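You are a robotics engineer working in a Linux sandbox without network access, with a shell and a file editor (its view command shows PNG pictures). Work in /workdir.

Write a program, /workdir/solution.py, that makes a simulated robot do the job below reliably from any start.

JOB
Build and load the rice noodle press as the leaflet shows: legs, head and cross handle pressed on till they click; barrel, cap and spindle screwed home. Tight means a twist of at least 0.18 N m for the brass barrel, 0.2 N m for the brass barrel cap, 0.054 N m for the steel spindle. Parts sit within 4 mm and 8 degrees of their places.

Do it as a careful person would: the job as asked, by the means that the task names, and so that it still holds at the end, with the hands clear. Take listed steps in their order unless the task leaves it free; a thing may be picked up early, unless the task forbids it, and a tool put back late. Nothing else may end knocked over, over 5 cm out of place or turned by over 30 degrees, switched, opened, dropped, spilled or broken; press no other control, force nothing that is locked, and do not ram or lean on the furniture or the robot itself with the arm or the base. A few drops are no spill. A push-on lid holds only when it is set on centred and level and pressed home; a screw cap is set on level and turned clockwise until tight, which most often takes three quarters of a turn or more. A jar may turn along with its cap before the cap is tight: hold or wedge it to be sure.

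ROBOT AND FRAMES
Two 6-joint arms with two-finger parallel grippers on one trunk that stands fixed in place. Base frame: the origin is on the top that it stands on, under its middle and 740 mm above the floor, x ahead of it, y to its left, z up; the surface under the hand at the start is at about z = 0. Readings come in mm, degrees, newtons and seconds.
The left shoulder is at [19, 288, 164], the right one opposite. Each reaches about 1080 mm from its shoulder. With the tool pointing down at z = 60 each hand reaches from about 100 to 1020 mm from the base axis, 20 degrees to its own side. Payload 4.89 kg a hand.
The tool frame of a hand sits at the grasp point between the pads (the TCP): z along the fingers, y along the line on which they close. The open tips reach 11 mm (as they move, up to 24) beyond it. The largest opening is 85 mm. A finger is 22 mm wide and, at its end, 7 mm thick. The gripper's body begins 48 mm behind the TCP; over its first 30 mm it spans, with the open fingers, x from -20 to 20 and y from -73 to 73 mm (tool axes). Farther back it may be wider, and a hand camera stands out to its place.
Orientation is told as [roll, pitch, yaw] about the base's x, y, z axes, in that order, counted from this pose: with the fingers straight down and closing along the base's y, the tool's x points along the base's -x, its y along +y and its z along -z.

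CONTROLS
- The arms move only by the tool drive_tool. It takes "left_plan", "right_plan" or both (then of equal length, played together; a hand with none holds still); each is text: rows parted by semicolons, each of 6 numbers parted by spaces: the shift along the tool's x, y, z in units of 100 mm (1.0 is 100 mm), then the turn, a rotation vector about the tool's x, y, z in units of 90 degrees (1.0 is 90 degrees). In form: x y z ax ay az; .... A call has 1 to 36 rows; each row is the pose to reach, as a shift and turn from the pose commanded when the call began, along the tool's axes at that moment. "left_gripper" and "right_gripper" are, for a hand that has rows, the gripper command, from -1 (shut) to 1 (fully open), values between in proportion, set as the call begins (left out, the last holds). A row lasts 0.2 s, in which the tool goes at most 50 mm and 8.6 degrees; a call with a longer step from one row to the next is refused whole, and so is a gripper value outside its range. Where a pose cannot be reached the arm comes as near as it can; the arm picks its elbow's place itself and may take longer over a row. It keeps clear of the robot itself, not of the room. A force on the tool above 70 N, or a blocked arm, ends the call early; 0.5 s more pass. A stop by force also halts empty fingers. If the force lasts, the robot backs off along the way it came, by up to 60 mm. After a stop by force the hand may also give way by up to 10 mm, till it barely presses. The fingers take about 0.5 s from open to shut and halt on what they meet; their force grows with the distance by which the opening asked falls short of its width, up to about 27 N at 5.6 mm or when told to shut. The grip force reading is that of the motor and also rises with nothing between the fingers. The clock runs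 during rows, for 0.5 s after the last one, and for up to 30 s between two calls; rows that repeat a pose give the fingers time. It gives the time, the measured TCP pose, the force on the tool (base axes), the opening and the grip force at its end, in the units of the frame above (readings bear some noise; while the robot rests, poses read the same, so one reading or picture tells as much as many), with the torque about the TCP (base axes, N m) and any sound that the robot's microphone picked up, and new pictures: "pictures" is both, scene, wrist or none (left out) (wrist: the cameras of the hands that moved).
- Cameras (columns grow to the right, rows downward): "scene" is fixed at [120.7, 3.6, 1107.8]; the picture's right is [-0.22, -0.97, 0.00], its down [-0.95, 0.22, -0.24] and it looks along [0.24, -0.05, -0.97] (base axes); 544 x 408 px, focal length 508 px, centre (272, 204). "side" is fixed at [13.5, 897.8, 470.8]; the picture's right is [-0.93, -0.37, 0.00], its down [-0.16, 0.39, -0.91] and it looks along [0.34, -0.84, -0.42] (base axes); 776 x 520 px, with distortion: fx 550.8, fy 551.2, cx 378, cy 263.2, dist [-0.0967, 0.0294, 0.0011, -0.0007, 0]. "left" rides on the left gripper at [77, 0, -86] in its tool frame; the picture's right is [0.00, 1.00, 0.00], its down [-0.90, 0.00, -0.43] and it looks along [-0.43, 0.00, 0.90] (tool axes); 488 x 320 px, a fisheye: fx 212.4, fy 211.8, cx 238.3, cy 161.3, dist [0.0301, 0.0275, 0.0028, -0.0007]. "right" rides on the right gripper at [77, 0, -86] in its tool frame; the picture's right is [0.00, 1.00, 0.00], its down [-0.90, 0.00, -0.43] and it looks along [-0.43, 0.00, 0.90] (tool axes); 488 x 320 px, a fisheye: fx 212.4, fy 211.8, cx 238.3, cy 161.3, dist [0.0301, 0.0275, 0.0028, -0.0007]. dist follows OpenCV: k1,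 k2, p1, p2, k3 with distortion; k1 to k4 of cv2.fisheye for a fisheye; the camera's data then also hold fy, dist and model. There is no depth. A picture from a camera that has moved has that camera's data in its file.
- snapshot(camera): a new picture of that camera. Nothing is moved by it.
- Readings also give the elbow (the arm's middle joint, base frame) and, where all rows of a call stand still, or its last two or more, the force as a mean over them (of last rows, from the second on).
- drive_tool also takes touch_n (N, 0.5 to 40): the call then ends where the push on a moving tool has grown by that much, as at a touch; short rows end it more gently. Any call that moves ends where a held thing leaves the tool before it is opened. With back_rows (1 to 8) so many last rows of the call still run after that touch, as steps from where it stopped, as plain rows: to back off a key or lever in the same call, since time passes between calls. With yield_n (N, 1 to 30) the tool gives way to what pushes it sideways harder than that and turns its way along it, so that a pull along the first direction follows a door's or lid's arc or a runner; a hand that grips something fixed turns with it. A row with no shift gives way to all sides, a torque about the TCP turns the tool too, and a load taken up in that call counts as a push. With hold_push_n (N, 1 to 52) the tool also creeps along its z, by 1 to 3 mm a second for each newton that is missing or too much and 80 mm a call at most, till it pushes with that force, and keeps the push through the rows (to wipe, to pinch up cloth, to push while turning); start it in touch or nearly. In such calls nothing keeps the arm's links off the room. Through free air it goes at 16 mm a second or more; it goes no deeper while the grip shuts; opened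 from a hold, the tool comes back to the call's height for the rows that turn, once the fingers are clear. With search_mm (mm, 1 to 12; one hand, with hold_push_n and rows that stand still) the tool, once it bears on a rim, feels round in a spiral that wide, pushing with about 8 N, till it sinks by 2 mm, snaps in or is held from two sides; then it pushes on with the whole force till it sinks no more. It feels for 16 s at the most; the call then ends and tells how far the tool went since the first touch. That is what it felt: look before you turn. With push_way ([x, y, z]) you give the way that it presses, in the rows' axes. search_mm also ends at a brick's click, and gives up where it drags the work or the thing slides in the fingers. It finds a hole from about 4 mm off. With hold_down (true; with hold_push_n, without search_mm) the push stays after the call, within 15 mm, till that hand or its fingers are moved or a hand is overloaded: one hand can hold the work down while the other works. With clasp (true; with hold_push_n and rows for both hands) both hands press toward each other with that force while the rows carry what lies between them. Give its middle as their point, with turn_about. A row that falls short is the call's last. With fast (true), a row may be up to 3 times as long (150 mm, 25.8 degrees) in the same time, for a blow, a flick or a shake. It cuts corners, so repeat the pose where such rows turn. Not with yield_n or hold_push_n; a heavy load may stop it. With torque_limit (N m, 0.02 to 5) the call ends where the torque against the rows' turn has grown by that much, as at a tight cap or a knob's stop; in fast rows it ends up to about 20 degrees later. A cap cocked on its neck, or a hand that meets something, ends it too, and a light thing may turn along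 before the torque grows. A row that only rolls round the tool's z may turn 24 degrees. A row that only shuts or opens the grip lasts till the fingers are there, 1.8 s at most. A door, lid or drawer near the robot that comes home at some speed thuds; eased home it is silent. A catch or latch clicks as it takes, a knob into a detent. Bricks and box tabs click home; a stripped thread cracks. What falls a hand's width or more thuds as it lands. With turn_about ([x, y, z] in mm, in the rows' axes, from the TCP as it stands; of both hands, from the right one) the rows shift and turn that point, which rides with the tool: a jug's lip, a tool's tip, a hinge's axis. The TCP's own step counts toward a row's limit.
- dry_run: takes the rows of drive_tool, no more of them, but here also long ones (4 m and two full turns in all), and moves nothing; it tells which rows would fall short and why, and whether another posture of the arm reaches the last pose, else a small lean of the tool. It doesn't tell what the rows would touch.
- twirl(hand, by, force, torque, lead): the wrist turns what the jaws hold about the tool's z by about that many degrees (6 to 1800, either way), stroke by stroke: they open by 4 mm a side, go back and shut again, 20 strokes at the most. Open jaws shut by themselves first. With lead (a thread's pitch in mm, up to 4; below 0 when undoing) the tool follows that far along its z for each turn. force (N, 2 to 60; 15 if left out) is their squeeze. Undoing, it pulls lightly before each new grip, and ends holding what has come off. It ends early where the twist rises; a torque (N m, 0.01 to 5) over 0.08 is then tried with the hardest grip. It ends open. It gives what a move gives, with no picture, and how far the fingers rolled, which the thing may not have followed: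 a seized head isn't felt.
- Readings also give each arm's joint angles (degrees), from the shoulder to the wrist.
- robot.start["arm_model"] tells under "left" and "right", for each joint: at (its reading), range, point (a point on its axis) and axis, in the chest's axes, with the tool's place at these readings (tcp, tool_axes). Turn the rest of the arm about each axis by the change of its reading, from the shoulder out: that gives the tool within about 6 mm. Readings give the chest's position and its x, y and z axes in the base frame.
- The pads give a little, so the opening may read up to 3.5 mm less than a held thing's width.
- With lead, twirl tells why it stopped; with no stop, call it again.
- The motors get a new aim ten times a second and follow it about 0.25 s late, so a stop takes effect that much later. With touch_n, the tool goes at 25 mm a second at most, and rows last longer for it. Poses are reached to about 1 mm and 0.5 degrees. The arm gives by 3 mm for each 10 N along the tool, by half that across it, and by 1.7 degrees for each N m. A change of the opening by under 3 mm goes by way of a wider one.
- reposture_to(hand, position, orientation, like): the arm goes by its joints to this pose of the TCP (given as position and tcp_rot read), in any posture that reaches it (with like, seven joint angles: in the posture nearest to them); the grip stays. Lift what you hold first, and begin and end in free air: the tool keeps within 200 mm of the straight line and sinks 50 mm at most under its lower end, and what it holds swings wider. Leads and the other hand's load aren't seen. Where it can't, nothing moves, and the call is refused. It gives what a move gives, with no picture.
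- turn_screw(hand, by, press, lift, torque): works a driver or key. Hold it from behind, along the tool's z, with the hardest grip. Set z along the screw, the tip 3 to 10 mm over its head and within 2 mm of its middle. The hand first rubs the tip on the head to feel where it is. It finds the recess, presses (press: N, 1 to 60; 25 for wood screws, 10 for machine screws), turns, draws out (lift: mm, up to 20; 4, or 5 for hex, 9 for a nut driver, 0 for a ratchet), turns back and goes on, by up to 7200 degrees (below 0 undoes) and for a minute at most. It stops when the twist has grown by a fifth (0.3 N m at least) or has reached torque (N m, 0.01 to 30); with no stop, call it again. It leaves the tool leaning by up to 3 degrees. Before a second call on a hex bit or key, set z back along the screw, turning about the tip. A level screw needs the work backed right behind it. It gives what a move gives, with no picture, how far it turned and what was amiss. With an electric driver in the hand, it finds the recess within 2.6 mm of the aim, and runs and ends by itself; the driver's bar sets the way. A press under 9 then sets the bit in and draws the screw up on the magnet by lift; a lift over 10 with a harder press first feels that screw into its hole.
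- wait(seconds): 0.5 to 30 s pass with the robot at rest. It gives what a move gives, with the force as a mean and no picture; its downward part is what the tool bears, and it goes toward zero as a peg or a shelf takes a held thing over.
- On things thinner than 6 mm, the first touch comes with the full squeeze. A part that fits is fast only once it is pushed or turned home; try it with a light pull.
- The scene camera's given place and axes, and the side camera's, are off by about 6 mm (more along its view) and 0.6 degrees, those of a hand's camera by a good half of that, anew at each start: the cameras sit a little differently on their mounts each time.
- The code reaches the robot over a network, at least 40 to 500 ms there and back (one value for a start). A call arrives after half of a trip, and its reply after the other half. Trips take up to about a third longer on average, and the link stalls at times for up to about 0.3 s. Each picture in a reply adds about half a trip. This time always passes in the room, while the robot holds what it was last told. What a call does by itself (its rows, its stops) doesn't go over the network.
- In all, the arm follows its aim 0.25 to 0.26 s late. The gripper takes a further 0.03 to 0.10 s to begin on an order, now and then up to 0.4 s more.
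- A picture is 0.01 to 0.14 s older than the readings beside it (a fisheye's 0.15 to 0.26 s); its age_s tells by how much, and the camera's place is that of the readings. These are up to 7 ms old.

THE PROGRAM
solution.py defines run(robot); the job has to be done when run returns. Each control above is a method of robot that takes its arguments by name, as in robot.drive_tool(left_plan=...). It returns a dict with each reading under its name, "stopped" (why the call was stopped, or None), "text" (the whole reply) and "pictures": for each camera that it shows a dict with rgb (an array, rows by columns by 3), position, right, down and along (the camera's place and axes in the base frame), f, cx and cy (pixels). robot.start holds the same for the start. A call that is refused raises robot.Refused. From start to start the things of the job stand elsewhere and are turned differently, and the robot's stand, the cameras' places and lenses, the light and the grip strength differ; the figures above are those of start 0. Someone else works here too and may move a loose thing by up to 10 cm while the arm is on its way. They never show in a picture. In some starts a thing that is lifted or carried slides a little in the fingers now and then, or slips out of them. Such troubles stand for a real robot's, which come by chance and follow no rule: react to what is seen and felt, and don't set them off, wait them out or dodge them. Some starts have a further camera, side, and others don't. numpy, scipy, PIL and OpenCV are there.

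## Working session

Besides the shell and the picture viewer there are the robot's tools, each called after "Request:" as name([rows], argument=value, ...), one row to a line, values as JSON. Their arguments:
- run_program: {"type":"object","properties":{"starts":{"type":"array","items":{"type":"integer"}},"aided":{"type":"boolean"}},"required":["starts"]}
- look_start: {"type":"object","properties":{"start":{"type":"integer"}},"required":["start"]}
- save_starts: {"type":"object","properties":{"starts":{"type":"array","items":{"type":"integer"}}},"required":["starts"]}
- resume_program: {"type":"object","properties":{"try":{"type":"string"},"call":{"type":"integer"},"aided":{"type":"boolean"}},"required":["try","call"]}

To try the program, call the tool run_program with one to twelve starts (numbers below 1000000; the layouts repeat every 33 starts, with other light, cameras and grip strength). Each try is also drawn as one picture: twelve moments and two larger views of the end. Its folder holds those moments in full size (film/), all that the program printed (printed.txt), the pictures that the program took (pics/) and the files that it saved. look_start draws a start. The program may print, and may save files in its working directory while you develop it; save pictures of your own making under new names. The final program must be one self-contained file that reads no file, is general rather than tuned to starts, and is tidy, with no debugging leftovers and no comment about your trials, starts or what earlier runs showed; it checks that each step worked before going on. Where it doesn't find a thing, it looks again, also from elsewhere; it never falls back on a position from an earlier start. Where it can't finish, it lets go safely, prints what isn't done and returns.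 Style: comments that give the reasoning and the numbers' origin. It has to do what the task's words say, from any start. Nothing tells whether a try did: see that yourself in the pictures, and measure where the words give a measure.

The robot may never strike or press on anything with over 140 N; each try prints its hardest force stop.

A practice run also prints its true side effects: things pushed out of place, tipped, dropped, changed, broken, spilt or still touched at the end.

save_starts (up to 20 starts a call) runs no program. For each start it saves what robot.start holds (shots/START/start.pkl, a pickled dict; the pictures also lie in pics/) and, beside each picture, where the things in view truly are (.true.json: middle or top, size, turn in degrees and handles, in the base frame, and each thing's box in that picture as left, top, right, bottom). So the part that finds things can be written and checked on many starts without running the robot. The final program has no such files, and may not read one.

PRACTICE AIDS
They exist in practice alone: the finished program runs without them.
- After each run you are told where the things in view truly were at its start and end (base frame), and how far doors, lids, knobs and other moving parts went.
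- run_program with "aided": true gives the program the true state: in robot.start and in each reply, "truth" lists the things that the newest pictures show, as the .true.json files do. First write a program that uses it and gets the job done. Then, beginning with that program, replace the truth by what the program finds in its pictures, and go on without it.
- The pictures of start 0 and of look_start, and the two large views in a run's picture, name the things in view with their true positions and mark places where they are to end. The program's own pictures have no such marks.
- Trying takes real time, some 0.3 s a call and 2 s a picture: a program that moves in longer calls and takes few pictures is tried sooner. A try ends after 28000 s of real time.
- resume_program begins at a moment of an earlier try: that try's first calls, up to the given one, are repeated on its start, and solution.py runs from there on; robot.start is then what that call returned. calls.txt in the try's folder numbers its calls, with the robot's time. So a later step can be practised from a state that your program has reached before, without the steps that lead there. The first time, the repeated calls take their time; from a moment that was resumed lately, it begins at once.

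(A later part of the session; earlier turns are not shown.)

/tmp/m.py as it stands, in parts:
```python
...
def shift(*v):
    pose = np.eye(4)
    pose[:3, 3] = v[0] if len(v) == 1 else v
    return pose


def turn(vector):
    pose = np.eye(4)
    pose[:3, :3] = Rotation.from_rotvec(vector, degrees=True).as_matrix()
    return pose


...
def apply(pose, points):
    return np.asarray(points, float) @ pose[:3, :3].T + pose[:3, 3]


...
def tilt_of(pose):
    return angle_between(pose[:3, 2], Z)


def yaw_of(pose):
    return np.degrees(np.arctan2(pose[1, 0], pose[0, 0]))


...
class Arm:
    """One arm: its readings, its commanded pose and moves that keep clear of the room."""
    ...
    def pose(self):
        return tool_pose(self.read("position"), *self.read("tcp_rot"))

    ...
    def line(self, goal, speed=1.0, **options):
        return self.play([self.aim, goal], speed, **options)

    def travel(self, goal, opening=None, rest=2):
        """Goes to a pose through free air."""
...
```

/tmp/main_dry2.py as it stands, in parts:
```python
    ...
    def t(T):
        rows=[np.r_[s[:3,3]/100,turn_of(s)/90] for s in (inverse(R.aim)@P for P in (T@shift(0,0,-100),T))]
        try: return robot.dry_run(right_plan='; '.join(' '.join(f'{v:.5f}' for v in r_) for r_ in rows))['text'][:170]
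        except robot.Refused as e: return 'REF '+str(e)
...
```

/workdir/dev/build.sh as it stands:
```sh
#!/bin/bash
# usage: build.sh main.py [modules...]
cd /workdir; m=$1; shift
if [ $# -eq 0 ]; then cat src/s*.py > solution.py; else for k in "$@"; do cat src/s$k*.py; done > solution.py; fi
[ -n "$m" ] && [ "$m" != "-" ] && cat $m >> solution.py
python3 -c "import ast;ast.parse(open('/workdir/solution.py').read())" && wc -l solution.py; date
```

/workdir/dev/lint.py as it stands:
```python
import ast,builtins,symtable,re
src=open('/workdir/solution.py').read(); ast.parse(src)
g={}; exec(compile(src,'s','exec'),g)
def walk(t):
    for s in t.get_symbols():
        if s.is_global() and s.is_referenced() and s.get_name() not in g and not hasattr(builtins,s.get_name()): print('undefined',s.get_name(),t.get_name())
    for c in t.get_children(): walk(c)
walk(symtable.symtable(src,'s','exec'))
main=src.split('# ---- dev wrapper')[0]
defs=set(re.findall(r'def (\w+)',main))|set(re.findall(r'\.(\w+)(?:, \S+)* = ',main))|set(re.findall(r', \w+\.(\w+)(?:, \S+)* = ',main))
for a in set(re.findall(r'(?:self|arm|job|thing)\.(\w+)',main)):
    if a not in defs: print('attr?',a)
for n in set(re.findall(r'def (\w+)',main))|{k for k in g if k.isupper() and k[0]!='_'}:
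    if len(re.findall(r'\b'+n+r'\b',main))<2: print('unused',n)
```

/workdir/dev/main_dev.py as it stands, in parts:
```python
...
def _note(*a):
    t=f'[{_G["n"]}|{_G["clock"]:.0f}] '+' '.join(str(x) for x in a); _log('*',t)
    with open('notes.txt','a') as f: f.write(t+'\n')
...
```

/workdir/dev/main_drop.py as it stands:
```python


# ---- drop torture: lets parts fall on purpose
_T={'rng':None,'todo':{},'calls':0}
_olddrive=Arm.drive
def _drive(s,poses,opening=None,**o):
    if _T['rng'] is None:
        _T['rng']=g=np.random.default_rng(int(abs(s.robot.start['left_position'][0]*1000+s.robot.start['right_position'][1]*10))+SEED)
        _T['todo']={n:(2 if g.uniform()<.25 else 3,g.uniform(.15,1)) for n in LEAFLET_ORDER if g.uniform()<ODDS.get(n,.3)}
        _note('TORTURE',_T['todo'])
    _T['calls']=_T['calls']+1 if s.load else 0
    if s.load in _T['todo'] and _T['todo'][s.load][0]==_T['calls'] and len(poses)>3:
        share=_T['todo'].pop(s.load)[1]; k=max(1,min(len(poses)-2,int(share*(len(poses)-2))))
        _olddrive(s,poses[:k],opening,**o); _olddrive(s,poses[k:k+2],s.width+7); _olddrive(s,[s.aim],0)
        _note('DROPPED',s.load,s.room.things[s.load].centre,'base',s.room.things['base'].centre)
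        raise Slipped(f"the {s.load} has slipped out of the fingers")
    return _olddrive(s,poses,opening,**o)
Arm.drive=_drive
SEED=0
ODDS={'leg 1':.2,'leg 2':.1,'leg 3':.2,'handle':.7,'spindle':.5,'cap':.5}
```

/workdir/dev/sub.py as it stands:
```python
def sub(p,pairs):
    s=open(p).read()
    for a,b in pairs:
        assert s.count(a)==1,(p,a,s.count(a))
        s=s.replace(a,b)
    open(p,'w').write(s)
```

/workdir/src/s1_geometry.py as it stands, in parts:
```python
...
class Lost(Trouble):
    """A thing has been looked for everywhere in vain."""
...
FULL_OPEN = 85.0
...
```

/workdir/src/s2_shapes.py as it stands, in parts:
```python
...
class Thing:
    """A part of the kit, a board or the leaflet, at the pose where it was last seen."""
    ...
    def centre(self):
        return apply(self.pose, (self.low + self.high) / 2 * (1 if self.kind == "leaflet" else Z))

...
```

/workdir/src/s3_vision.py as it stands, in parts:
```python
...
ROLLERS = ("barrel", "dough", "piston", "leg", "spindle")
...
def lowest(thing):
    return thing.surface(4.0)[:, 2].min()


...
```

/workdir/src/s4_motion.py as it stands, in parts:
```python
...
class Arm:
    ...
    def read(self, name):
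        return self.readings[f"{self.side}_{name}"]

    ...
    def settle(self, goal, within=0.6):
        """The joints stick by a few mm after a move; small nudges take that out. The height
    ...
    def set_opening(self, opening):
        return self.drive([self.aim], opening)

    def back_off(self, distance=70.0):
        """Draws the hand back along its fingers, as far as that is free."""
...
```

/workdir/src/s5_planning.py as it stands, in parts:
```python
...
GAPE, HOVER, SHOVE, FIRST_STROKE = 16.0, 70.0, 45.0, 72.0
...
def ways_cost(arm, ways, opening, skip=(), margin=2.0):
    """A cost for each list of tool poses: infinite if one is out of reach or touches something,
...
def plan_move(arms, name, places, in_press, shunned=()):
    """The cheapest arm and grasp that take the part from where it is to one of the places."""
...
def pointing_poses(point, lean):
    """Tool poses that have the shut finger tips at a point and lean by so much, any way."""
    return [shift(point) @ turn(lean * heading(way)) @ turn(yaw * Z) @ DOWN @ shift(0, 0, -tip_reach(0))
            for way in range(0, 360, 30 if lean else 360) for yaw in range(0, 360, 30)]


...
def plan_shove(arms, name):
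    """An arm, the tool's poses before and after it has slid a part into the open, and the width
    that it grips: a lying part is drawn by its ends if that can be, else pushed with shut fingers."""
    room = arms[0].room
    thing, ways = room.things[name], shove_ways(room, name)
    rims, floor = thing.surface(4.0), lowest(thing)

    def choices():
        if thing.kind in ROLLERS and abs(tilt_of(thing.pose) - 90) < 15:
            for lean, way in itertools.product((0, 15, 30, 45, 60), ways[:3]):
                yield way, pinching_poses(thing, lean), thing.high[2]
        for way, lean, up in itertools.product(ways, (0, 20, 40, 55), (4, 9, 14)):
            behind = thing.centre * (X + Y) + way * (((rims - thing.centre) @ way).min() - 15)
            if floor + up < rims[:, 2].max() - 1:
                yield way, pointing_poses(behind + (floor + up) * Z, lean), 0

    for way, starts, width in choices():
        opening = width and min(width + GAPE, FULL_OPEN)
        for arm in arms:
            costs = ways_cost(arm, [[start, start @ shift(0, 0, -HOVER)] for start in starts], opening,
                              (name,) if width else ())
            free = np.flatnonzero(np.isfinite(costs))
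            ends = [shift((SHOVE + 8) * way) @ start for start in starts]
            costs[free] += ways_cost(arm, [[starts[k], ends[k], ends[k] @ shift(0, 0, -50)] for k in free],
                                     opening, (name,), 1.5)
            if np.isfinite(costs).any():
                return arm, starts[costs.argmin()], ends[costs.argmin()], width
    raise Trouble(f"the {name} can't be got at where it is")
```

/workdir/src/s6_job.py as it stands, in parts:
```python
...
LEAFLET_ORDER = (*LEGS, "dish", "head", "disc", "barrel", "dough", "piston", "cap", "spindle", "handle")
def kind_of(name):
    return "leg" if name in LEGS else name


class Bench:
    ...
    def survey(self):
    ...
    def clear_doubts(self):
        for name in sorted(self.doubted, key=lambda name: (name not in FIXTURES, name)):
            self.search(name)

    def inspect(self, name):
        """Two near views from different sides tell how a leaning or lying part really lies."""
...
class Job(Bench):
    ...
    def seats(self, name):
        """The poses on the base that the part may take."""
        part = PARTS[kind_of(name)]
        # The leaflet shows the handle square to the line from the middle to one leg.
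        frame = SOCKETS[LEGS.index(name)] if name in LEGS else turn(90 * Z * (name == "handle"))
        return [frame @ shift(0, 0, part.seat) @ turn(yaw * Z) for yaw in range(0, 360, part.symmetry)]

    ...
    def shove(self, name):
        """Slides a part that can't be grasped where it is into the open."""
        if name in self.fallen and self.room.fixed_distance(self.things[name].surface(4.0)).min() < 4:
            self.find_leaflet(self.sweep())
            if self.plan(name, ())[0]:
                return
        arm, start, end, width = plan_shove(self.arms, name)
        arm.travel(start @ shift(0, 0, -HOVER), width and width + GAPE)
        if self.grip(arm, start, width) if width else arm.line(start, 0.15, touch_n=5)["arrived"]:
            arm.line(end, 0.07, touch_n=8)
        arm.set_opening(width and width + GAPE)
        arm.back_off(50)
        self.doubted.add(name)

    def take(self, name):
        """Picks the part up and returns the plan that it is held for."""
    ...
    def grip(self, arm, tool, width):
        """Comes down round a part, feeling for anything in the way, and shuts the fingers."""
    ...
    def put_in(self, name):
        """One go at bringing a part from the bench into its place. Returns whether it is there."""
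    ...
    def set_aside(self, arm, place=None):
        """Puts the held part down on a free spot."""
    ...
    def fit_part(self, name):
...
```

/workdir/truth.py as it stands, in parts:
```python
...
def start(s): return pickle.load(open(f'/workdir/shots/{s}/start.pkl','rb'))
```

```bash
cd /workdir && cat > dev/main_pinch.py <<'EOF'


# ---- tries the pinch-and-draw on lying parts
def _lay(s,name,spot,yaw,push):
    "lays a part on its side at a spot and rolls it along push"
    th=s.things[name]; P=turn(yaw*Z)@turn(90*X); t=Thing(th.kind,P)
    places=[shift(spot)@turn(a*Z)@shift(-t.centre*(X+Y)+(1-lowest(t))*Z)@P@turn(sp*Z) for a in (0,180) for sp in range(0,360,15)]
    plan=plan_move(s.arms,name,places,False); _note('LAY',name,plan.arm and plan.arm.side,plan.grasp)
    if not plan.arm: return
    old=s.plan; s.plan=lambda n,sh:(plan,False); s.put_in(name); s.plan=old
    s.clear_doubts(); th=s.things[name]; arm=plan.arm
    starts=pointing_poses(th.centre*(X+Y)-push/np.linalg.norm(push)*(th.high[0]+20)+6*Z,40)
    c=ways_cost(arm,[[p@shift(0,0,-70),p,shift(push)@p] for p in starts],0,(name,)); _note('PUSH',c.min())
    if np.isfinite(c.min()):
        p=starts[c.argmin()]; arm.travel(p@shift(0,0,-70),0); arm.line(p,.2); arm.line(shift(push)@p,.25); arm.back_off()
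    s.fallen.add(name); s.doubted.add(name); s.clear_doubts(); s.inspect(name)
def _b(s):
    s.survey(); base=s.things['base']
    if s.readings['clock']>100 and s.arms[0].robot.start['clock']>100:
        for n in LEAFLET_ORDER[:6]:
            s.built[n]=s.seats(n)[0]; s.things[n]=Thing(kind_of(n),base.pose@s.built[n]); s.doubted.discard(n)
        s.fallen.add('barrel'); s.fit_part('barrel'); return
    lying=[n for n in ('barrel','dough','spindle') if tilt_of(s.things[n].pose)>60]
    for n in lying:
        s.inspect(n); s.shove(n); s.clear_doubts(); return
    k=int(abs(base.centre[0]))
    if base.centre[1]>0 and base.centre[0]<300:
        L=s.things['leaflet'].pose; n='leg 1'; _lay(s,n,apply(L,(-45,base.centre[1]-L[1,3],0))*(X+Y),yaw_of(L),L[:3,0]*45)
    else:
        n='barrel' if base.centre[1]>0 else 'dough'; _lay(s,n,np.array([135.,0,0]),0,-X*50)
    plan,_=s.take(n); _note('TAKEN',n); s.set_aside(plan.arm)
Job.build=_b
_ps=plan_shove
def plan_shove(a,n):
    r=_ps(a,n); _note('SHOVEPLAN',r[0].side,r[1][:3,3],r[1][:3,2],(r[2]-r[1])[:3,3],r[3]); return r
EOF
cat dev/main_dev.py dev/main_pinch.py > /tmp/m.py; dev/build.sh /tmp/m.py
```

```text
2357 solution.py
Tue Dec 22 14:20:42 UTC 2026
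```

Request:
run_program(starts=[159,158,154,152,156], aided=true)

```text
start 159: the program ran to its end; ended at 230 s after 97 calls; force stops 0; side effects: none; picture: runs/041_start159/film.png
truly, at the start (base frame, mm): noodle press base middle [283.0, 37.0, 11.0], turned -90.0 degrees; noodle dish middle [275.0, 219.0, 21.0], turned -111.0 degrees; pierced brass disc middle [238.0, -150.0, 23.0], turned -90.0 degrees; rice dough roll middle [324.0, -148.0, 29.0], turned -49.0 degrees; wooden piston middle [271.0, -233.0, 25.0], turned -110.0 degrees; steel leg middle [394.0, 369.0, 50.0], turned -85.0 degrees; steel leg middle [400.0, 299.0, 50.0], turned -85.0 degrees; steel leg middle [406.0, 229.0, 50.0], turned -85.0 degrees; three-armed press head middle [319.0, 487.0, 20.0], turned -20.0 degrees; brass barrel middle [435.0, -203.0, 46.0], turned 127.0 degrees; brass barrel cap middle [510.0, -293.0, 11.0], turned 58.0 degrees; steel spindle middle [172.0, -311.0, 32.0], turned 40.0 degrees; cross handle middle [323.0, -295.0, 27.0], turned -90.0 degrees; noodle press leaflet middle [608.0, 82.0, 133.0], turned -88.0 degrees; press barrel board middle [328.0, -240.0, 17.0], turned -90.0 degrees; press frame board middle [309.0, 311.0, 12.0], turned -85.0 degrees
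truly, at the end (base frame, mm): noodle press base middle [283.0, 37.0, 11.0], turned -90.0 degrees; noodle dish middle [275.0, 219.0, 21.0], turned -111.0 degrees; pierced brass disc middle [238.0, -150.0, 23.0], turned -90.0 degrees; rice dough roll middle [324.0, -148.0, 29.0], turned -49.0 degrees; wooden piston middle [271.0, -233.0, 25.0], turned -110.0 degrees; steel leg middle [394.0, 369.0, 50.0], turned -85.0 degrees; steel leg middle [400.0, 299.0, 50.0], turned -85.0 degrees; steel leg middle [426.0, -10.0, 9.0], turned 53.0 degrees; three-armed press head middle [319.0, 487.0, 20.0], turned -20.0 degrees; brass barrel middle [435.0, -203.0, 46.0], turned 127.0 degrees; brass barrel cap middle [510.0, -293.0, 11.0], turned 58.0 degrees; steel spindle middle [172.0, -311.0, 32.0], turned 40.0 degrees; cross handle middle [323.0, -295.0, 27.0], turned -90.0 degrees

start 158: the program ran to its end; ended at 139 s after 55 calls; force stops 0; side effects: none; picture: runs/041_start158/film.png
truly, at the start (base frame, mm): noodle press base middle [329.0, 28.0, 11.0], turned -91.0 degrees; noodle dish middle [243.0, 195.0, 21.0], turned 174.0 degrees; pierced brass disc middle [242.0, -128.0, 23.0], turned -90.0 degrees; rice dough roll middle [502.0, -216.0, 18.0], turned -86.0 degrees; wooden piston middle [263.0, -408.0, 13.0], turned -156.0 degrees; steel leg middle [414.0, 349.0, 50.0], turned -88.0 degrees; steel leg middle [416.0, 279.0, 50.0], turned -88.0 degrees; steel leg middle [419.0, 209.0, 50.0], turned -88.0 degrees; three-armed press head middle [236.0, 413.0, 24.0], turned 63.0 degrees; brass barrel middle [138.0, -98.0, 34.0], turned 126.0 degrees; brass barrel cap middle [332.0, -133.0, 23.0], turned -90.0 degrees; steel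 spindle middle [246.0, -187.0, 44.0], turned -74.0 degrees; cross handle middle [327.0, -273.0, 27.0], turned -90.0 degrees; noodle press leaflet middle [615.0, 81.0, 133.0], turned -87.0 degrees; press barrel board middle [332.0, -218.0, 17.0], turned -90.0 degrees; press frame board middle [325.0, 296.0, 12.0], turned -88.0 degrees
truly, at the end (base frame, mm): noodle press base middle [329.0, 28.0, 11.0], turned -91.0 degrees; noodle dish middle [243.0, 195.0, 21.0], turned 174.0 degrees; pierced brass disc middle [242.0, -128.0, 23.0], turned -90.0 degrees; rice dough roll middle [492.0, -164.0, 18.0], turned -88.0 degrees; wooden piston middle [263.0, -408.0, 13.0], turned -156.0 degrees; steel leg middle [414.0, 349.0, 50.0], turned -88.0 degrees; steel leg middle [416.0, 279.0, 50.0], turned -88.0 degrees; steel leg middle [419.0, 209.0, 50.0], turned -88.0 degrees; three-armed press head middle [236.0, 413.0, 24.0], turned 63.0 degrees; brass barrel middle [138.0, -98.0, 34.0], turned 126.0 degrees; brass barrel cap middle [332.0, -133.0, 23.0], turned -90.0 degrees; steel spindle middle [246.0, -187.0, 44.0], turned -74.0 degrees; cross handle middle [327.0, -273.0, 27.0], turned -90.0 degrees

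start 154: the program ran to its end; ended at 285 s after 103 calls; force stops 0; side effects: none; picture: runs/041_start154/film.png
truly, at the start (base frame, mm): noodle press base middle [319.0, -76.0, 11.0], turned -83.0 degrees; noodle dish middle [331.0, 140.0, 21.0], turned 77.0 degrees; pierced brass disc middle [234.0, -264.0, 23.0], turned -82.0 degrees; rice dough roll middle [251.0, -392.0, 29.0], turned 29.0 degrees; wooden piston middle [211.0, -463.0, 22.0], turned -61.0 degrees; steel leg middle [421.0, 275.0, 50.0], turned -97.0 degrees; steel leg middle [413.0, 206.0, 50.0], turned -97.0 degrees; steel leg middle [404.0, 136.0, 50.0], turned -97.0 degrees; three-armed press head middle [468.0, 385.0, 20.0], turned -20.0 degrees; brass barrel middle [138.0, -297.0, 34.0], turned -100.0 degrees; brass barrel cap middle [493.0, -431.0, 19.0], turned 146.0 degrees; steel spindle middle [391.0, -392.0, 44.0], turned -18.0 degrees; cross handle middle [338.0, -396.0, 27.0], turned -82.0 degrees; noodle press leaflet middle [630.0, -96.0, 133.0], turned -85.0 degrees; press barrel board middle [335.0, -341.0, 17.0], turned -82.0 degrees; press frame board middle [326.0, 237.0, 12.0], turned -97.0 degrees
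truly, at the end (base frame, mm): noodle press base middle [319.0, -76.0, 11.0], turned -83.0 degrees; noodle dish middle [331.0, 140.0, 21.0], turned 77.0 degrees; pierced brass disc middle [234.0, -264.0, 23.0], turned -82.0 degrees; rice dough roll middle [419.0, 19.0, 17.0], turned 154.0 degrees; wooden piston middle [211.0, -463.0, 22.0], turned -61.0 degrees; steel leg middle [421.0, 275.0, 50.0], turned -97.0 degrees; steel leg middle [413.0, 206.0, 50.0], turned -97.0 degrees; steel leg middle [404.0, 136.0, 50.0], turned -97.0 degrees; three-armed press head middle [468.0, 385.0, 20.0], turned -20.0 degrees; brass barrel middle [138.0, -297.0, 34.0], turned -100.0 degrees; brass barrel cap middle [493.0, -431.0, 19.0], turned 146.0 degrees; steel spindle middle [391.0, -392.0, 44.0], turned -18.0 degrees; cross handle middle [338.0, -396.0, 27.0], turned -82.0 degrees

start 152: the program ran to its end; ended at 156 s after 53 calls; force stops 0; side effects: none; picture: runs/041_start152/film.png
truly, at the start (base frame, mm): noodle press base middle [306.0, 35.0, 11.0], turned -85.0 degrees; noodle dish middle [531.0, 395.0, 9.0], turned 169.0 degrees; pierced brass disc middle [256.0, -147.0, 23.0], turned -92.0 degrees; rice dough roll middle [498.0, -257.0, 17.0], turned 24.0 degrees; wooden piston middle [212.0, -361.0, 25.0], turned 118.0 degrees; steel leg middle [436.0, 373.0, 50.0], turned -99.0 degrees; steel leg middle [425.0, 304.0, 50.0], turned -99.0 degrees; steel leg middle [415.0, 235.0, 50.0], turned -99.0 degrees; three-armed press head middle [254.0, 381.0, 24.0], turned -71.0 degrees; brass barrel middle [411.0, -249.0, 46.0], turned 141.0 degrees; brass barrel cap middle [146.0, -126.0, 11.0], turned 113.0 degrees; steel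 spindle middle [499.0, -371.0, 10.0], turned -133.0 degrees; cross handle middle [335.0, -295.0, 27.0], turned -92.0 degrees; noodle press leaflet middle [620.0, 61.0, 133.0], turned -88.0 degrees; press barrel board middle [342.0, -240.0, 17.0], turned -92.0 degrees; press frame board middle [340.0, 338.0, 12.0], turned -99.0 degrees
truly, at the end (base frame, mm): noodle press base middle [306.0, 35.0, 11.0], turned -85.0 degrees; noodle dish middle [531.0, 395.0, 9.0], turned 169.0 degrees; pierced brass disc middle [254.0, -145.0, 23.0], turned -94.0 degrees; rice dough roll middle [498.0, -257.0, 17.0], turned 24.0 degrees; wooden piston middle [208.0, -369.0, 21.0], turned 127.0 degrees; steel leg middle [436.0, 373.0, 50.0], turned -99.0 degrees; steel leg middle [425.0, 304.0, 50.0], turned -99.0 degrees; steel leg middle [415.0, 235.0, 50.0], turned -99.0 degrees; three-armed press head middle [254.0, 381.0, 24.0], turned -71.0 degrees; brass barrel middle [406.0, -252.0, 46.0], turned 140.0 degrees; brass barrel cap middle [146.0, -126.0, 11.0], turned 113.0 degrees; steel spindle middle [483.0, -373.0, 10.0], turned -127.0 degrees; cross handle middle [324.0, -295.0, 27.0], turned -95.0 degrees

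start 156: the program ran to its end; ended at 157 s after 62 calls; force stops 0; side effects: none; picture: runs/041_start156/film.png
truly, at the start (base frame, mm): noodle press base middle [339.0, 20.0, 11.0], turned -84.0 degrees; noodle dish middle [219.0, 230.0, 21.0], turned 18.0 degrees; pierced brass disc middle [238.0, -150.0, 23.0], turned -90.0 degrees; rice dough roll middle [250.0, -354.0, 29.0], turned -163.0 degrees; wooden piston middle [165.0, -288.0, 13.0], turned -48.0 degrees; steel leg middle [420.0, 379.0, 50.0], turned -91.0 degrees; steel leg middle [419.0, 309.0, 50.0], turned -91.0 degrees; steel leg middle [418.0, 239.0, 50.0], turned -91.0 degrees; three-armed press head middle [212.0, 410.0, 26.0], turned -63.0 degrees; brass barrel middle [401.0, -431.0, 25.0], turned -2.0 degrees; brass barrel cap middle [453.0, -153.0, 23.0], turned -143.0 degrees; steel spindle middle [161.0, -218.0, 32.0], turned -154.0 degrees; cross handle middle [323.0, -295.0, 27.0], turned -90.0 degrees; noodle press leaflet middle [636.0, -90.0, 133.0], turned -92.0 degrees; press barrel board middle [328.0, -240.0, 17.0], turned -90.0 degrees; press frame board middle [329.0, 330.0, 12.0], turned -91.0 degrees
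truly, at the end (base frame, mm): noodle press base middle [339.0, 20.0, 11.0], turned -84.0 degrees; noodle dish middle [219.0, 230.0, 21.0], turned 18.0 degrees; pierced brass disc middle [238.0, -150.0, 23.0], turned -90.0 degrees; rice dough roll middle [250.0, -354.0, 29.0], turned -163.0 degrees; wooden piston middle [165.0, -288.0, 13.0], turned -48.0 degrees; steel leg middle [420.0, 379.0, 50.0], turned -91.0 degrees; steel leg middle [419.0, 309.0, 50.0], turned -91.0 degrees; steel leg middle [418.0, 239.0, 50.0], turned -91.0 degrees; three-armed press head middle [212.0, 410.0, 26.0], turned -63.0 degrees; brass barrel middle [362.0, -461.0, 26.0], turned -2.0 degrees; brass barrel cap middle [453.0, -153.0, 23.0], turned -143.0 degrees; steel spindle middle [161.0, -218.0, 32.0], turned -154.0 degrees; cross handle middle [323.0, -295.0, 27.0], turned -90.0 degrees
```

```bash
cd /workdir; ls runs | tail -7; for s in 159 158 154 152 156; do echo "== $s"; tail -n +2 runs/041_start$s/notes.txt | cut -c1-170; done
```

```text
039_start163
040_start163
041_start152
041_start154
041_start156
041_start158
041_start159
== 159
[36|66] LAY leg 1 left Grasp(hold=(42, 3), azimuth=315, tilt=45, flip=0)
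[38|100] confirm leg 1 0.57 moved 0.4 err[ 1.2 -0.  -0.2] tilt 0/0
[43|110] ASIDE leg 1
[45|115] load 0.45  d [0.7 0.2 0.6] [0.1 0.4 0.1] err[0.4 0.5 1.1] tilt 90/90
[49|123] SEARCH leg 1
[53|130] found leg 1 [473.5  34.3   7.7] 0.99 tilt 89 err[ 0.5 -0.7 -0.3] tilt 89/90
[53|130] PUSH 16.58678380115753
[57|144] SEARCH leg 1
[61|150] found leg 1 [505.4  38.8   8.6] 0.56 tilt 89 err[ 0.4 -0.2 -0.4] tilt 89/90
[65|157] inspect leg 1 0.76 tilt 90 err[ 0.2 -0.3 -1.4] tilt 90/90
[65|157] SHOVE leg 1
[65|157] SHOVEPLAN left [499.4  37.8  23. ] [ 0.  0. -1.] [-53.   0.   0.] 72.0
[73|183] SEARCH leg 1
[77|189] found leg 1 [440.3  37.1   8.1] 1.06 tilt 91 err[ 0.3  0.1 -0.9] tilt 91/90
[81|196] inspect leg 1 1.00 tilt 90 err[ 0.5 -0.5 -1.6] tilt 90/90
[81|196] PLAN leg 1 left ((42, 3), 90, 75, 0) 128 
[83|201] confirm leg 1 1.05 moved 0.4 err[ 0.7 -0.6 -1.5] tilt 90/90
[90|213] TAKEN leg 1
[90|213] ASIDE leg 1
[92|216] load 0.47  d [-0.2  0.1 -0.3] [0.  0.9 0.1] err[ 0.8 -1.1  0.3] tilt 89/90
[97|230] END real 333 cpu 62 rss 357 vm
== 158
[40|102] inspect dough 1.04 tilt 83 err[-1.4 -0.6 -0.3] tilt 83/90
[40|102] SHOVEPLAN left [ 501.  -225.6   40.9] [ 0. -0. -1.] [-9.2 52.2  0. ] 34.0
[50|125] SEARCH dough
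[54|130] found dough [ 490.3 -164.6   18.2] 1.22 tilt 93 err[-1.7 -0.6  0.2] tilt 93/90
[55|139] END real 218 cpu 41 rss 336 vm
== 154
[36|68] LAY dough right Grasp(hold=(26, 5), azimuth=30, tilt=60, flip=0)
[39|108] confirm dough 1.27 moved 0.3 err[ 0.9  0.9 -0.1] tilt 0/0
[47|121] ASIDE dough
[49|126] load 0.56  d [-1.7  0.6  3.4] [-0.1 -1.2 -0.2] err[-0.1 -2.8 -1.1] tilt 91/90
[53|135] SEARCH dough
[57|140] found dough [133.3   3.8  18.4] 1.15 tilt 90 err[ 0.3  0.8 -0.6] tilt 90/90
[57|140] PUSH 17.144618327750557
[61|155] SEARCH dough
[65|162] found dough [92.3  7.8 19. ] 1.07 tilt 89 err[ 0.3  0.8 -0. ] tilt 89/90
[69|171] inspect dough 1.15 tilt 89 err[ 0.   0.8 -1.3] tilt 89/90
[69|171] SHOVE dough
[69|171] SHOVEPLAN left [112.6   6.1  37.8] [-0.5  0.  -0.9] [53.  0.  0.] 34.0
[79|229] SEARCH dough
[83|235] found dough [140.6   7.3  19.3] 1.13 tilt 89 err[0.6 1.3 0.3] tilt 89/90
[87|243] inspect dough 1.13 tilt 91 err[-0.   0.1  0.2] tilt 91/90
[87|243] PLAN dough left ((26, 5), 285, 60, 0) 84 
[89|252] confirm dough 1.15 moved 0.4 err[ 0.1  0.  -0. ] tilt 88/90
[96|264] TAKEN dough
[96|264] ASIDE dough
[98|269] load 1.12  d [-4.1  0.3  2.3] [-0.  -2.2 -0. ] err[-0.2  0.2 -4.4] tilt 3/2
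[103|285] END real 427 cpu 84 rss 355 vm
== 152
[40|118] inspect spindle 0.91 tilt 80 err[ 0.3 -0.9 -0.7] tilt 80/81
[40|118] SHOVEPLAN left [ 499.8 -365.1   27. ] [-0. -0. -1.] [40.6 34.1  0. ] 64.0
[45|132] GRIP FAILED 24.3 [ -0.3   2.6 -11.8]
[47|136] SEARCH spindle
[51|143] found spindle [ 482.3 -374.3   11.6] 0.90 tilt 85 err[-0.7 -1.3  1.6] tilt 85/82
[53|156] END real 238 cpu 39 rss 355 vm
== 156
[48|124] RIBS [0.41, 0.59, 0.36] [-0. -1. -0.]
[48|124] inspect barrel 1.28 tilt 90 err[0.1 0.1 0.2] tilt 90/90
[48|124] SHOVEPLAN right [ 389.7 -430.5   41.8] [ 0. -0. -1.] [-40.6 -34.1   0. ] 68.0
[57|146] SEARCH barrel
[61|152] found barrel [ 361.9 -461.5   25. ] 1.33 tilt 89 err[-0.1 -0.5 -1. ] tilt 89/90
[62|157] END real 240 cpu 46 rss 354 vm
```

```bash
cd /workdir && tail -n 22 runs/041_start152/log.txt | cut -c1-300; echo; tail -n 20 runs/041_start156/log.txt | cut -c1-300
```

```text
#38 t=None r1.5 snaps camera=left 
#39 t=117.8 r2.2 drive left_plan=13r[-0.16 -0.286 0.0427 -0.173 0 -0.644] left_gripper=1.0 | [466.0, -361.3, 124.8] [0.1, -14.9, -20.1] F[0.6, -0.5, 0.5] T0.01 w85.2 f0.1 
#40 t=None r1.3 snaps camera=left 
* [40|118] inspect spindle 0.91 tilt 80 err[ 0.3 -0.9 -0.7] tilt 80/81
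* [40|118] SHOVEPLAN left [ 499.8 -365.1   27. ] [-0. -0. -1.] [40.6 34.1  0. ] 64.0
#41 t=123.1 r2.6 drive left_plan=14r[-0.234 0.0683 0.353 0.107 0.143 0.812] left_gripper=0.8823529411764706 | [499.2, -365.8, 97.4] [0.0, 0.1, -93.3] F[0.1, 0.3, -0.4] T0.01 w80.1 f0.0 
#42 t=124.7 r1.3 drive left_plan=3r[0 0 0.15 -0 -0 0] | [499.1, -366.3, 81.3] [-0.1, 0.1, -93.3] F[-0.6, -0.3, -0.5] T-0.01 w80.1 f0.0 
#43 t=128.5 r2.1 drive touch_n=6 left_plan=12r[0 0 0.55 0 0 0] | [499.0, -365.8, 27.8] [0.0, 0.1, -93.3] F[0.4, 0.1, -0.3] T-0.01 w80.1 f0.1 
#44 t=129.7 r0.7 drive left_plan=1r[0.00527 0.00501 0.00594 0 0 0] | [499.6, -364.8, 27.2] [0.0, 0.0, -93.3] F[-0.8, 0.7, 0.0] T0.01 w80.1 f0.1 
#45 t=131.8 r2.2 drive left_plan=1r[0 0 0 0 0 0] left_gripper=-1.0 | [502.3, -365.5, 38.8] [0.2, -0.8, -93.5] F[3.2, 0.8, 18.3] T0.03 w24.3 f34.5 
* [45|132] GRIP FAILED 24.3 [ -0.3   2.6 -11.8]
#46 t=133.9 r1.8 drive left_plan=1r[0 0 0 0 0 0] left_gripper=0.8823529411764706 | [502.4, -365.5, 38.6] [0.2, -0.8, -93.5] F[0.9, -0.8, -0.5] T0.0 w80.0 f0.0 
#47 t=136.5 r1.5 drive left_plan=8r[0 -0 -0.5 0 0 0] | [500.6, -364.9, 77.5] [-0.1, -0.1, -93.4] F[0.9, 0.6, 0.5] T0.0 w80.0 f0.0 
* [47|136] SEARCH spindle
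#48 t=138.9 r1.4 drive left_plan=7r[0.478 0.0537 -0.879 0.00856 -0.165 0.0731] left_gripper=1.0 | [507.8, -317.1, 164.1] [-0.1, -15.0, -100.2] F[-0.1, -0.2, 0.6] T0.0 w85.0 f0.0 
#49 t=None r1.4 snaps camera=left 
#50 t=143.3 r2.1 drive left_plan=14r[-0.833 -0.551 0.259 -0.0891 0.453 0.677] left_gripper=1.0 | [437.8, -393.7, 160.0] [0.1, 30.2, -160.0] F[0.1, 0.5, -0.4] T0.01 w85.0 f0.0 
#51 t=None r1.2 snaps camera=left 
* [51|143] found spindle [ 482.3 -374.3   11.6] 0.90 tilt 85 err[-0.7 -1.3  1.6] tilt 85/82
#52 t=154.3 r5.5 drive left_plan=36r[3.02 -7.97 -2.62 0.462 -0.0814 -1.72] | [289.9, 400.5, 540.2] [-0.1, -0.2, -0.1] F[0.4, -0.1, 0.1] T0.01 w85.0 f0.0 
#53 t=155.5 r1.1 drive left_plan=1r[0 0 0 0 0 0] | [289.9, 400.5, 540.2] [0.0, -0.2, -0.1] F[0.1, -0.4, 0.3] T0.0 w85.0 f0.1 
* [53|156] END real 238 cpu 39 rss 355 vm

* [48|124] RIBS [0.41, 0.59, 0.36] [-0. -1. -0.]
* [48|124] inspect barrel 1.28 tilt 90 err[0.1 0.1 0.2] tilt 90/90
* [48|124] SHOVEPLAN right [ 389.7 -430.5   41.8] [ 0. -0. -1.] [-40.6 -34.1   0. ] 68.0
#49 t=130.0 r3.0 drive right_plan=22r[-0.0531 0.00033 0.123 0 0 -1.84] right_gripper=0.9764705882352942 | [391.3, -429.8, 112.9] [0.2, -0.2, -14.1] F[0.8, 0.4, 0.5] T0.0 w85.2 f0.0 
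#50 t=131.6 r0.9 drive right_plan=5r[0.00467 -0.00078 0.0091 0 -0 -0.132] | [390.3, -429.4, 111.5] [0.2, -0.2, -2.3] F[0.7, 0.4, -0.2] T-0.02 w85.2 f0.0 
#51 t=132.8 r1.1 drive right_plan=3r[0 0 0.15 0 -0 0] | [389.6, -429.5, 96.5] [0.2, -0.2, -2.3] F[0.4, 0.6, 0.5] T-0.02 w85.2 f0.0 
#52 t=136.1 r1.9 drive touch_n=6 right_plan=12r[0 0 0.55 0 0 0] | [390.5, -430.5, 42.2] [0.2, -0.2, -2.3] F[-0.1, -0.5, -0.5] T0.0 w85.2 f0.2 
#53 t=136.9 r0.5 drive right_plan=1r[0.0055 -0.00014 0.00268 0 0 0] | [389.8, -430.3, 41.3] [0.2, -0.2, -2.3] F[-0.1, -0.6, -1.0] T-0.02 w85.2 f0.2 
#54 t=138.6 r1.5 drive right_plan=1r[0 0 0 0 0 0] right_gripper=-1.0 | [389.9, -430.3, 41.7] [0.1, -0.1, -2.3] F[-0.5, 0.1, 0.9] T0.0 w68.0 f22.2 
#55 t=142.8 r5.2 drive touch_n=8 right_plan=21r[0.387 -0.355 -0.00268 -0 0 0] | [353.8, -460.8, 41.5] [0.2, 0.0, -2.3] F[-0.6, -0.4, 0.5] T0.01 w68.0 f22.7 ["stopped in row 18 (right hand): the force on the tool changed by as much as was asked; the commanded pose now lies on the row's line, as far a
#56 t=143.8 r0.8 drive right_plan=1r[0 0 0 0 0 0] right_gripper=0.9764705882352942 | [354.2, -460.2, 40.7] [0.2, 0.0, -2.3] F[0.5, -0.5, 0.4] T-0.02 w84.4 f0.0 
#57 t=146.0 r1.3 drive right_plan=8r[0 0 -0.5 0 0 0] | [354.8, -460.7, 91.8] [0.2, 0.0, -2.3] F[-0.5, 0.6, 0.0] T0.02 w84.4 f0.0 
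* [57|146] SEARCH barrel
#58 t=148.2 r1.6 drive right_plan=8r[-0.292 0.253 -0.893 0.00219 0.00043 -0.248] right_gripper=1.0 | [383.9, -435.3, 180.3] [-0.1, -0.2, 20.2] F[-0.8, -0.3, -0.4] T0.05 w84.4 f0.2 
#59 t=None r1.2 snaps camera=right 
#60 t=151.6 r1.9 drive right_plan=13r[-0.955 0.648 0.342 0.174 0.479 -0.421] right_gripper=1.0 | [451.3, -342.9, 147.4] [-0.1, 45.1, 59.8] F[0.3, 0.0, -0.1] T0.01 w84.4 f0.0 
#61 t=None r1.1 snaps camera=right 
* [61|152] found barrel [ 361.9 -461.5   25. ] 1.33 tilt 89 err[-0.1 -0.5 -1. ] tilt 89/90
#62 t=157.2 r2.9 drive right_plan=17r[3.7 1.12 -1.87 -0.261 -0.453 0.631] | [289.0, -398.0, 541.2] [-0.3, 0.1, 0.3] F[-0.1, -0.3, 0.7] T0.01 w84.4 f0.0 
* [62|157] END real 240 cpu 46 rss 354 vm
```

```bash
cd /workdir && cat > /tmp/e3.py <<'EOF'
exec(open('dev/sub.py').read())
sub('src/s5_planning.py',[
('''        if thing.kind in ROLLERS and abs(tilt_of(thing.pose) - 90) < 15:
''','''        # The spindle's tip lies too low for a finger.
        if thing.kind in ROLLERS and thing.kind != "spindle" and abs(tilt_of(thing.pose) - 90) < 15:
'''),
('''            ends = [shift((SHOVE + 8) * way) @ start for start in starts]
''',''),
('''        opening = width and min(width + GAPE, FULL_OPEN)
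''','''        opening, lift = (min(width + GAPE, FULL_OPEN), 2) if width else (0, 0)
        ends = [shift((SHOVE + 8) * way + lift * Z) @ start for start in starts]
'''),
])
sub('src/s6_job.py',[
('''        arm.travel(start @ shift(0, 0, -HOVER), width and width + GAPE)
        if self.grip(arm, start, width) if width else arm.line(start, 0.15, touch_n=5)["arrived"]:
            arm.line(end, 0.07, touch_n=8)
        arm.set_opening(width and width + GAPE)
        arm.back_off(50)
''','''        wide, narrow = (width + GAPE, width - 5) if width else (0, 0)
        arm.travel(start @ shift(0, 0, -HOVER), wide)
        if arm.line(start, 0.15, touch_n=5)["arrived"]:
            arm.settle(start)
            arm.set_opening(narrow)
            arm.line(end, 0.07, touch_n=8)
            arm.set_opening(wide)
        arm.back_off(50)
'''),
])
EOF
python3 /tmp/e3.py; for s in 159 161 1006; do echo "== $s"; grep -E "press|SIDE|screwed|seated" runs/039_start$s/notes.txt | awk '{ if ($2=="press"||$2=="SIDE") {sub(/.*\] 7 ?/,""); printf "%s%s | ", (""), $0} else if ($2=="seated") printf "\n%s c=%s: ", $3, $NF }' | cut -c1-420; echo; done
```

```text
== 159

leg c=1: 
leg c=2: 
leg c=3: 
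dish c=3: 
head c=4: 
disc c=4: 
barrel c=0: + -> 1  | + -> 2  | + -> 3  | + -> 4  | 
dough c=4: 
piston c=1: + -> 2  | + -> 3  | +- -> 3  |  -> 3  |  -> 3  |  -> 3  |  -> 3  | - -> 2  | + -> 3  |  -> 3  |  -> 3  |  -> 3  |  -> 3  |  -> 3  |  -> 3  |  -> 3  |  -> 3  |  -> 3  |  -> 3  | + -> 4  | 
cap c=0: + -> 1  | +++ -> 4  | 
spindle c=0:  -> 0  | ++ -> 2  | + -> 3  |  -> 3  |  -> 3  |  -> 3  | + -> 4  | 
handle c=5:  -> 5  |  -> 5  |  -> 5  |  -> 5  |  -> 5  |  -> 5  | 

== 161

leg c=1: 
leg c=2: 
leg c=3: 
dish c=3: 
head c=2: + -> 3  |  -> 3  | + -> 4  | 
disc c=4: 
barrel c=0: + -> 1  | + -> 2  | + -> 3  | + -> 4  | 
dough c=4: 
piston c=4: 
cap c=0: + -> 1  | +++ -> 4  | 
spindle c=1:  -> 1  |  -> 1  |  -> 1  |  -> 1  |  -> 1  |  -> 1  | +- -> 1  | -+ -> 1  | -+ -> 1  | ++ -> 3  |  -> 3  |  -> 3  | + -> 4  | 
handle c=2: ++ -> 4  | +- -> 4  |  -> 4  |  -> 4  |  -> 4  |  -> 4  |  -> 4  |  -> 4  | + -> 5  | 

== 1006

leg c=1: 
leg c=2: 
leg c=3: 
dish c=3: 
head c=4: 
disc c=4: 
barrel c=0: + -> 1  | + -> 2  | + -> 3  | + -> 4  | 
dough c=4: 
piston c=4: 
cap c=0: + -> 1  | +++ -> 4  | 
spindle c=0: + -> 1  | ++ -> 3  |  -> 3  |  -> 3  |  -> 3  |  -> 3  |  -> 3  |  -> 3  |  -> 3  | ---+++ -> 3  | -- -> 1  | + -> 2  | + -> 3  |  -> 3  | + -> 4  | 
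handle c=5:  -> 5  |  -> 5  |  -> 5  |  -> 5  |  -> 5  |  -> 5  | 
```

```bash
cd /workdir && for s in 1001 1006 154 155 156 157 158 159 160 161 162; do echo "== $s $(grep -E 'screwed|TIGHT' runs/039_start$s/notes.txt | sed 's/.*\] \(screwed\|NOT TIGHT\)//; s/twists//; s/clicked.*//' | python3 -c "
import sys
for l in sys.stdin:
    n,r=l.split('[',1); t=eval('['+r); print(n.strip(),len(t),t[-3:],end='; ')")"; done; sed -n '20,40p' runs/039_start1001/notes.txt | cut -c1-170
```

```text
== 1001 barrel 7 [0.04, 0.09, 0.34]; cap 7 [-0.02, 0.16, 0.38]; spindle 9 [0.01, 0.04, 0.11]; 
== 1006 barrel 7 [0.01, 0.07, 0.23]; cap 6 [0.05, 0.05, 0.41]; spindle 9 [-0.01, 0.04, 0.28]; 
== 154 barrel 7 [0.04, -0.01, 0.37]; cap 6 [0.05, -0.01, 0.43]; spindle 9 [-0.01, 0.05, 0.21]; 
== 155 barrel 8 [0.11, 0.12, 0.29]; cap 6 [0.04, 0.05, 0.43]; spindle 9 [-0.02, 0.1, 0.13]; 
== 156 barrel 7 [0.04, -0.01, 0.26]; cap 6 [0.01, 0.05, 0.34]; spindle 9 [0.0, 0.1, 0.09]; 
== 157 barrel 7 [0.02, 0.01, 0.37]; cap 6 [0.0, 0.04, 0.32]; spindle 9 [-0.04, 0.04, 0.15]; 
== 158 barrel 8 [0.07, 0.18, 0.21]; cap 6 [0.04, -0.02, 0.33]; spindle 9 [-0.04, -0.01, 0.11]; 
== 159 barrel 7 [0.06, 0.09, 0.57]; cap 6 [0.05, 0.06, 0.44]; spindle 9 [-0.02, 0.08, 0.29]; 
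== 160 barrel 7 [0.04, 0.06, 0.25]; cap 6 [0.02, 0.03, 0.3]; spindle 9 [0.04, 0.04, 0.11]; 
== 161 barrel 7 [0.01, -0.06, 0.44]; cap 6 [0.02, 0.01, 0.27]; spindle 9 [0.03, 0.1, 0.19]; 
== 162 barrel 7 [0.02, 0.24, 0.49]; cap 6 [-0.02, 0.05, 0.42]; spindle 9 [0.0, 0.09, 0.15]; 
[97|188] inspect dish 1.28 tilt 9 err[ 1.3 -0.6  0.4] tilt 9/10
[97|188] PLAN dish left ((15.5, 4), 285, 0, 0) 16 
[99|194] confirm dish 1.00 moved 0.5 err[ 1.3 -0.7  0.8] tilt 10/10
[106|207] load 0.79  d [-1.2 -0.4 -0.2] [ 0.8 -0.8 -0.7] err[ 0.3 -1.6 -0.1] tilt 1/3
[106|207] confirm base 0.61 moved 0.4 err[ 0.8 -0.2 -1.5] tilt 0/0
[112|215] lower True calls 1 xyz [0.2 0.5 3.2] clicked 3
[117|221] NOT SEATED dish err[ 1.1 -0.1 -0.3] tilt 1/2 calls 3 clicked 3
[117|221] PLAN dish right ((15.5, 4), 330, 0, 0) 18 
[120|232] confirm dish 1.07 moved 0.1 err[ 1.1 -0.  -0.3] tilt 2/2
[126|242] !! ['stopped in row 1 (right hand): the held thing left the tool; the commanded pose is now the measured one']
[126|242] RAISE the dish has slipped out of the fingers
[126|242] SLIP [('dish', array([321.9, -87.3,  63.2]))]
[131|249] NOT SEATED dish err[ 0.5  0.4 -1. ] tilt 3/3 calls 3 clicked 3
[131|249] PLAN dish right ((14, 5), 330, 0, 0) 14 
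[133|253] confirm dish 1.06 moved 0.4 err[ 0.4  0.4 -0.5] tilt 3/3
[143|267] load 0.73  d [-1.  0.  0.] [ 0.5 -0.9 -0.6] err[ 1.7 -0.9 -0.3] tilt 0/2
[143|267] confirm base 0.76 moved 1.3 err[ 0.   0.9 -1.5] tilt 0/0
[147|274] lower True calls 1 xyz [0.  0.1 3.1] clicked 3
[152|280] seated dish err[ 1.1 -0.1 -0.7] tilt 0/0 calls 3 clicked 3
[157|294] inspect head 0.71 tilt 7 err[ 1.3  0.1 -3.1] tilt 7/8
[157|294] PLAN head left ((17, 6), 255, 15, 0) 30 
```

```bash
cd /workdir && awk '/PLAN piston/{f=1} /seated piston/{f=0} f' runs/039_start159/log.txt | tail -n 14 | cut -c1-290; echo; grep -E "SIDE" -B3 runs/039_start159/log.txt | cut -c1-290
```

```text
#272 t=None r1.7 snaps camera=left 
* [272|523] load 1.18  d [-1.2  0.2 -0.2] [-0.  -2.4 -0. ] err[0.4 0.2 0.1] tilt 2/0
  as_seen base 1.30 moved 0.2 err[-0.3 -0.1 -1.5] tilt 0/0
* [272|523] confirm base 1.27 moved 0.0 err[-0.3 -0.1 -1.5] tilt 0/0
#273 t=525.0 r2.4 drive left_plan=5r[-0.00297 -0.00343 0.282 -3e-05 0.0264 -0.00024] | [282.3, 37.2, 206.8] [0.1, 2.3, -45.4] F[-0.1, -0.4, -0.4] T0.02 w40.7 f40.2 
#274 t=527.1 r2.6 drive touch_n=4 left_plan=7r[-0.00495 -0.00024 0.12 -0 -0 -0] | [282.9, 35.7, 195.1] [0.2, 2.5, -45.4] F[-0.3, -0.3, 0.2] T-0.01 w40.7 f39.7 
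#275 t=528.0 r1.0 drive left_plan=1r[0.00463 0.00082 0.00648 0 0 0] | [282.4, 36.7, 194.1] [0.2, 2.5, -45.4] F[0.1, -0.6, -0.4] T-0.01 w40.7 f40.1 
#276 t=530.3 r3.0 drive touch_n=4 left_plan=12r[-0.0084 -0.0004 0.204 0 0 0] | [282.4, 37.3, 183.1] [0.2, 2.0, -45.4] F[1.5, -2.6, -1.1] T0.02 w40.7 f39.4 ["stopped in row 8 (left hand): the force on the tool changed by as much as was asked; the commanded pose now lies on the row's line, a
#277 t=535.0 r8.3 drive hold_push_n=9 search_mm=3.5 push_way=[-0.0349, -0.0035, 0.9994] left_plan=3r[0 0 0 0 0 0] | [281.7, 37.1, 176.9] [0.0, 1.8, -45.3] F[0.5, -0.1, 0.8] T0.02 w40.7 f39.2 ['the left tool went since the first touch: [-0.4, 0.2, 0.0]', 'heard: pop, pop, pop', 'stopped in 
* [277|535] lower True calls 2 xyz [-0.8  0.8 21.7] clicked 1
#278 t=536.1 r2.0 drive left_plan=1r[0 0 0 0 0 0] left_gripper=0.1858823529411764 | [281.7, 37.1, 176.9] [0.0, 1.8, -45.3] F[0.3, -0.3, 1.4] T0.01 w50.4 f0.1 
#279 t=538.6 r1.7 drive left_plan=9r[0 -0 -0.7 0 0 0] | [283.7, 34.9, 247.1] [0.0, 1.8, -45.3] F[-0.1, 0.2, -0.3] T-0.01 w50.4 f0.1 
#280 t=None r1.3 snaps camera=left 
  as_seen base 1.33 moved 0.3 err[-0.3 -0.1 -1.5] tilt 0/0

#346 t=738.1 r3.2 drive left_plan=11r[0.00261 -0.45 0.93 -0 -0 0] | [322.0, 36.6, 170.3] [-0.2, 0.3, -90.1] F[0.1, -1.0, 0.5] T0.0 w0.1 f29.5 
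#347 t=740.5 r4.7 drive touch_n=7 left_plan=20r[0.00092 -0.14 0.00028 0 0 0] | [317.4, 35.9, 171.8] [-0.2, 0.3, -90.1] F[0.6, 0.8, 0.2] T0.0 w0.1 f29.6 ["stopped in row 9 (left hand): the force on the tool changed by as much as was asked; the commanded pose now lies on the row's line, as f
#348 t=743.4 r3.4 drive left_plan=11r[0.0106 0.482 -0.927 -0.00222 -0.00334 -0.00111] | [365.6, 37.1, 264.1] [0.0, -0.1, -90.0] F[0.3, 0.1, 0.3] T-0.02 w0.1 f29.8 
* [348|743] SIDE [317.  37. 147.] 7  -> 3 
--
#350 t=748.9 r3.5 drive left_plan=11r[-0.00307 0.45 0.93 -0 -0 0] | [244.7, 36.9, 171.3] [0.0, -0.2, -90.0] F[0.1, 0.6, 0.1] T0.02 w0.1 f30.1 
#351 t=750.8 r3.4 drive touch_n=7 left_plan=20r[-0.00093 0.14 -0.00028 0 0 0] | [246.3, 37.6, 170.1] [0.0, -0.2, -90.0] F[-1.3, -1.3, 0.3] T-0.02 w0.1 f29.8 ["stopped in row 6 (left hand): the force on the tool changed by as much as was asked; the commanded pose now lies on the row's line,
#352 t=753.7 r4.2 drive left_plan=11r[-0.00493 -0.467 -0.941 0 0.00222 0] | [198.6, 37.2, 264.8] [0.0, -0.2, -90.0] F[0.5, -1.5, 0.0] T0.02 w0.1 f29.4 
* [352|754] SIDE [249.  37. 147.] 7  -> 3 
```

```bash
cd /workdir; sed -i "s/^ODDS=.*/ODDS={'leg 1':.25,'leg 2':.25,'leg 3':.25,'dish':.2,'disc':.2,'barrel':.4,'piston':.25,'cap':.2,'spindle':.25,'handle':.35}/; s/^SEED=.*/SEED=5/; s/g.uniform()<.25 else 3/g.uniform()<.1 else 3/" dev/main_drop.py && cat dev/main_dev.py dev/main_drop.py > /tmp/m.py; cat >> /tmp/m.py <<'EOF'

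_ps=plan_shove
def plan_shove(a,n):
    r=_ps(a,n); _note('SHOVEPLAN',r[0].side,r[1][:3,3],r[1][:3,2],(r[2]-r[1])[:3,3],r[3]); return r
_t00=_time.time(); _oldcall=Arm.call
def _call(s,c,**a):
    if _time.time()-_t00>3300: raise Lost('out of dev time')
    return _oldcall(s,c,**a)
Arm.call=_call
EOF
dev/build.sh /tmp/m.py; python3 dev/lint.py | tr '\n' ';'; timeout 40 python3 dev/corner.py leg leaf
```

```text
2355 solution.py
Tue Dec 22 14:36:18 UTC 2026
undefined angle top;undefined spoke top;undefined y top;undefined socket top;undefined way top;undefined holder top;attr? back;attr? bevel;attr? share;attr? border;attr? goes;attr? count;attr? solids;attr? normals;unused SEED;unused ODDS;leg leaf [491. -42.] w72[-45.   0.] lean 0 gap 41 PLAN 0 105 2s
```

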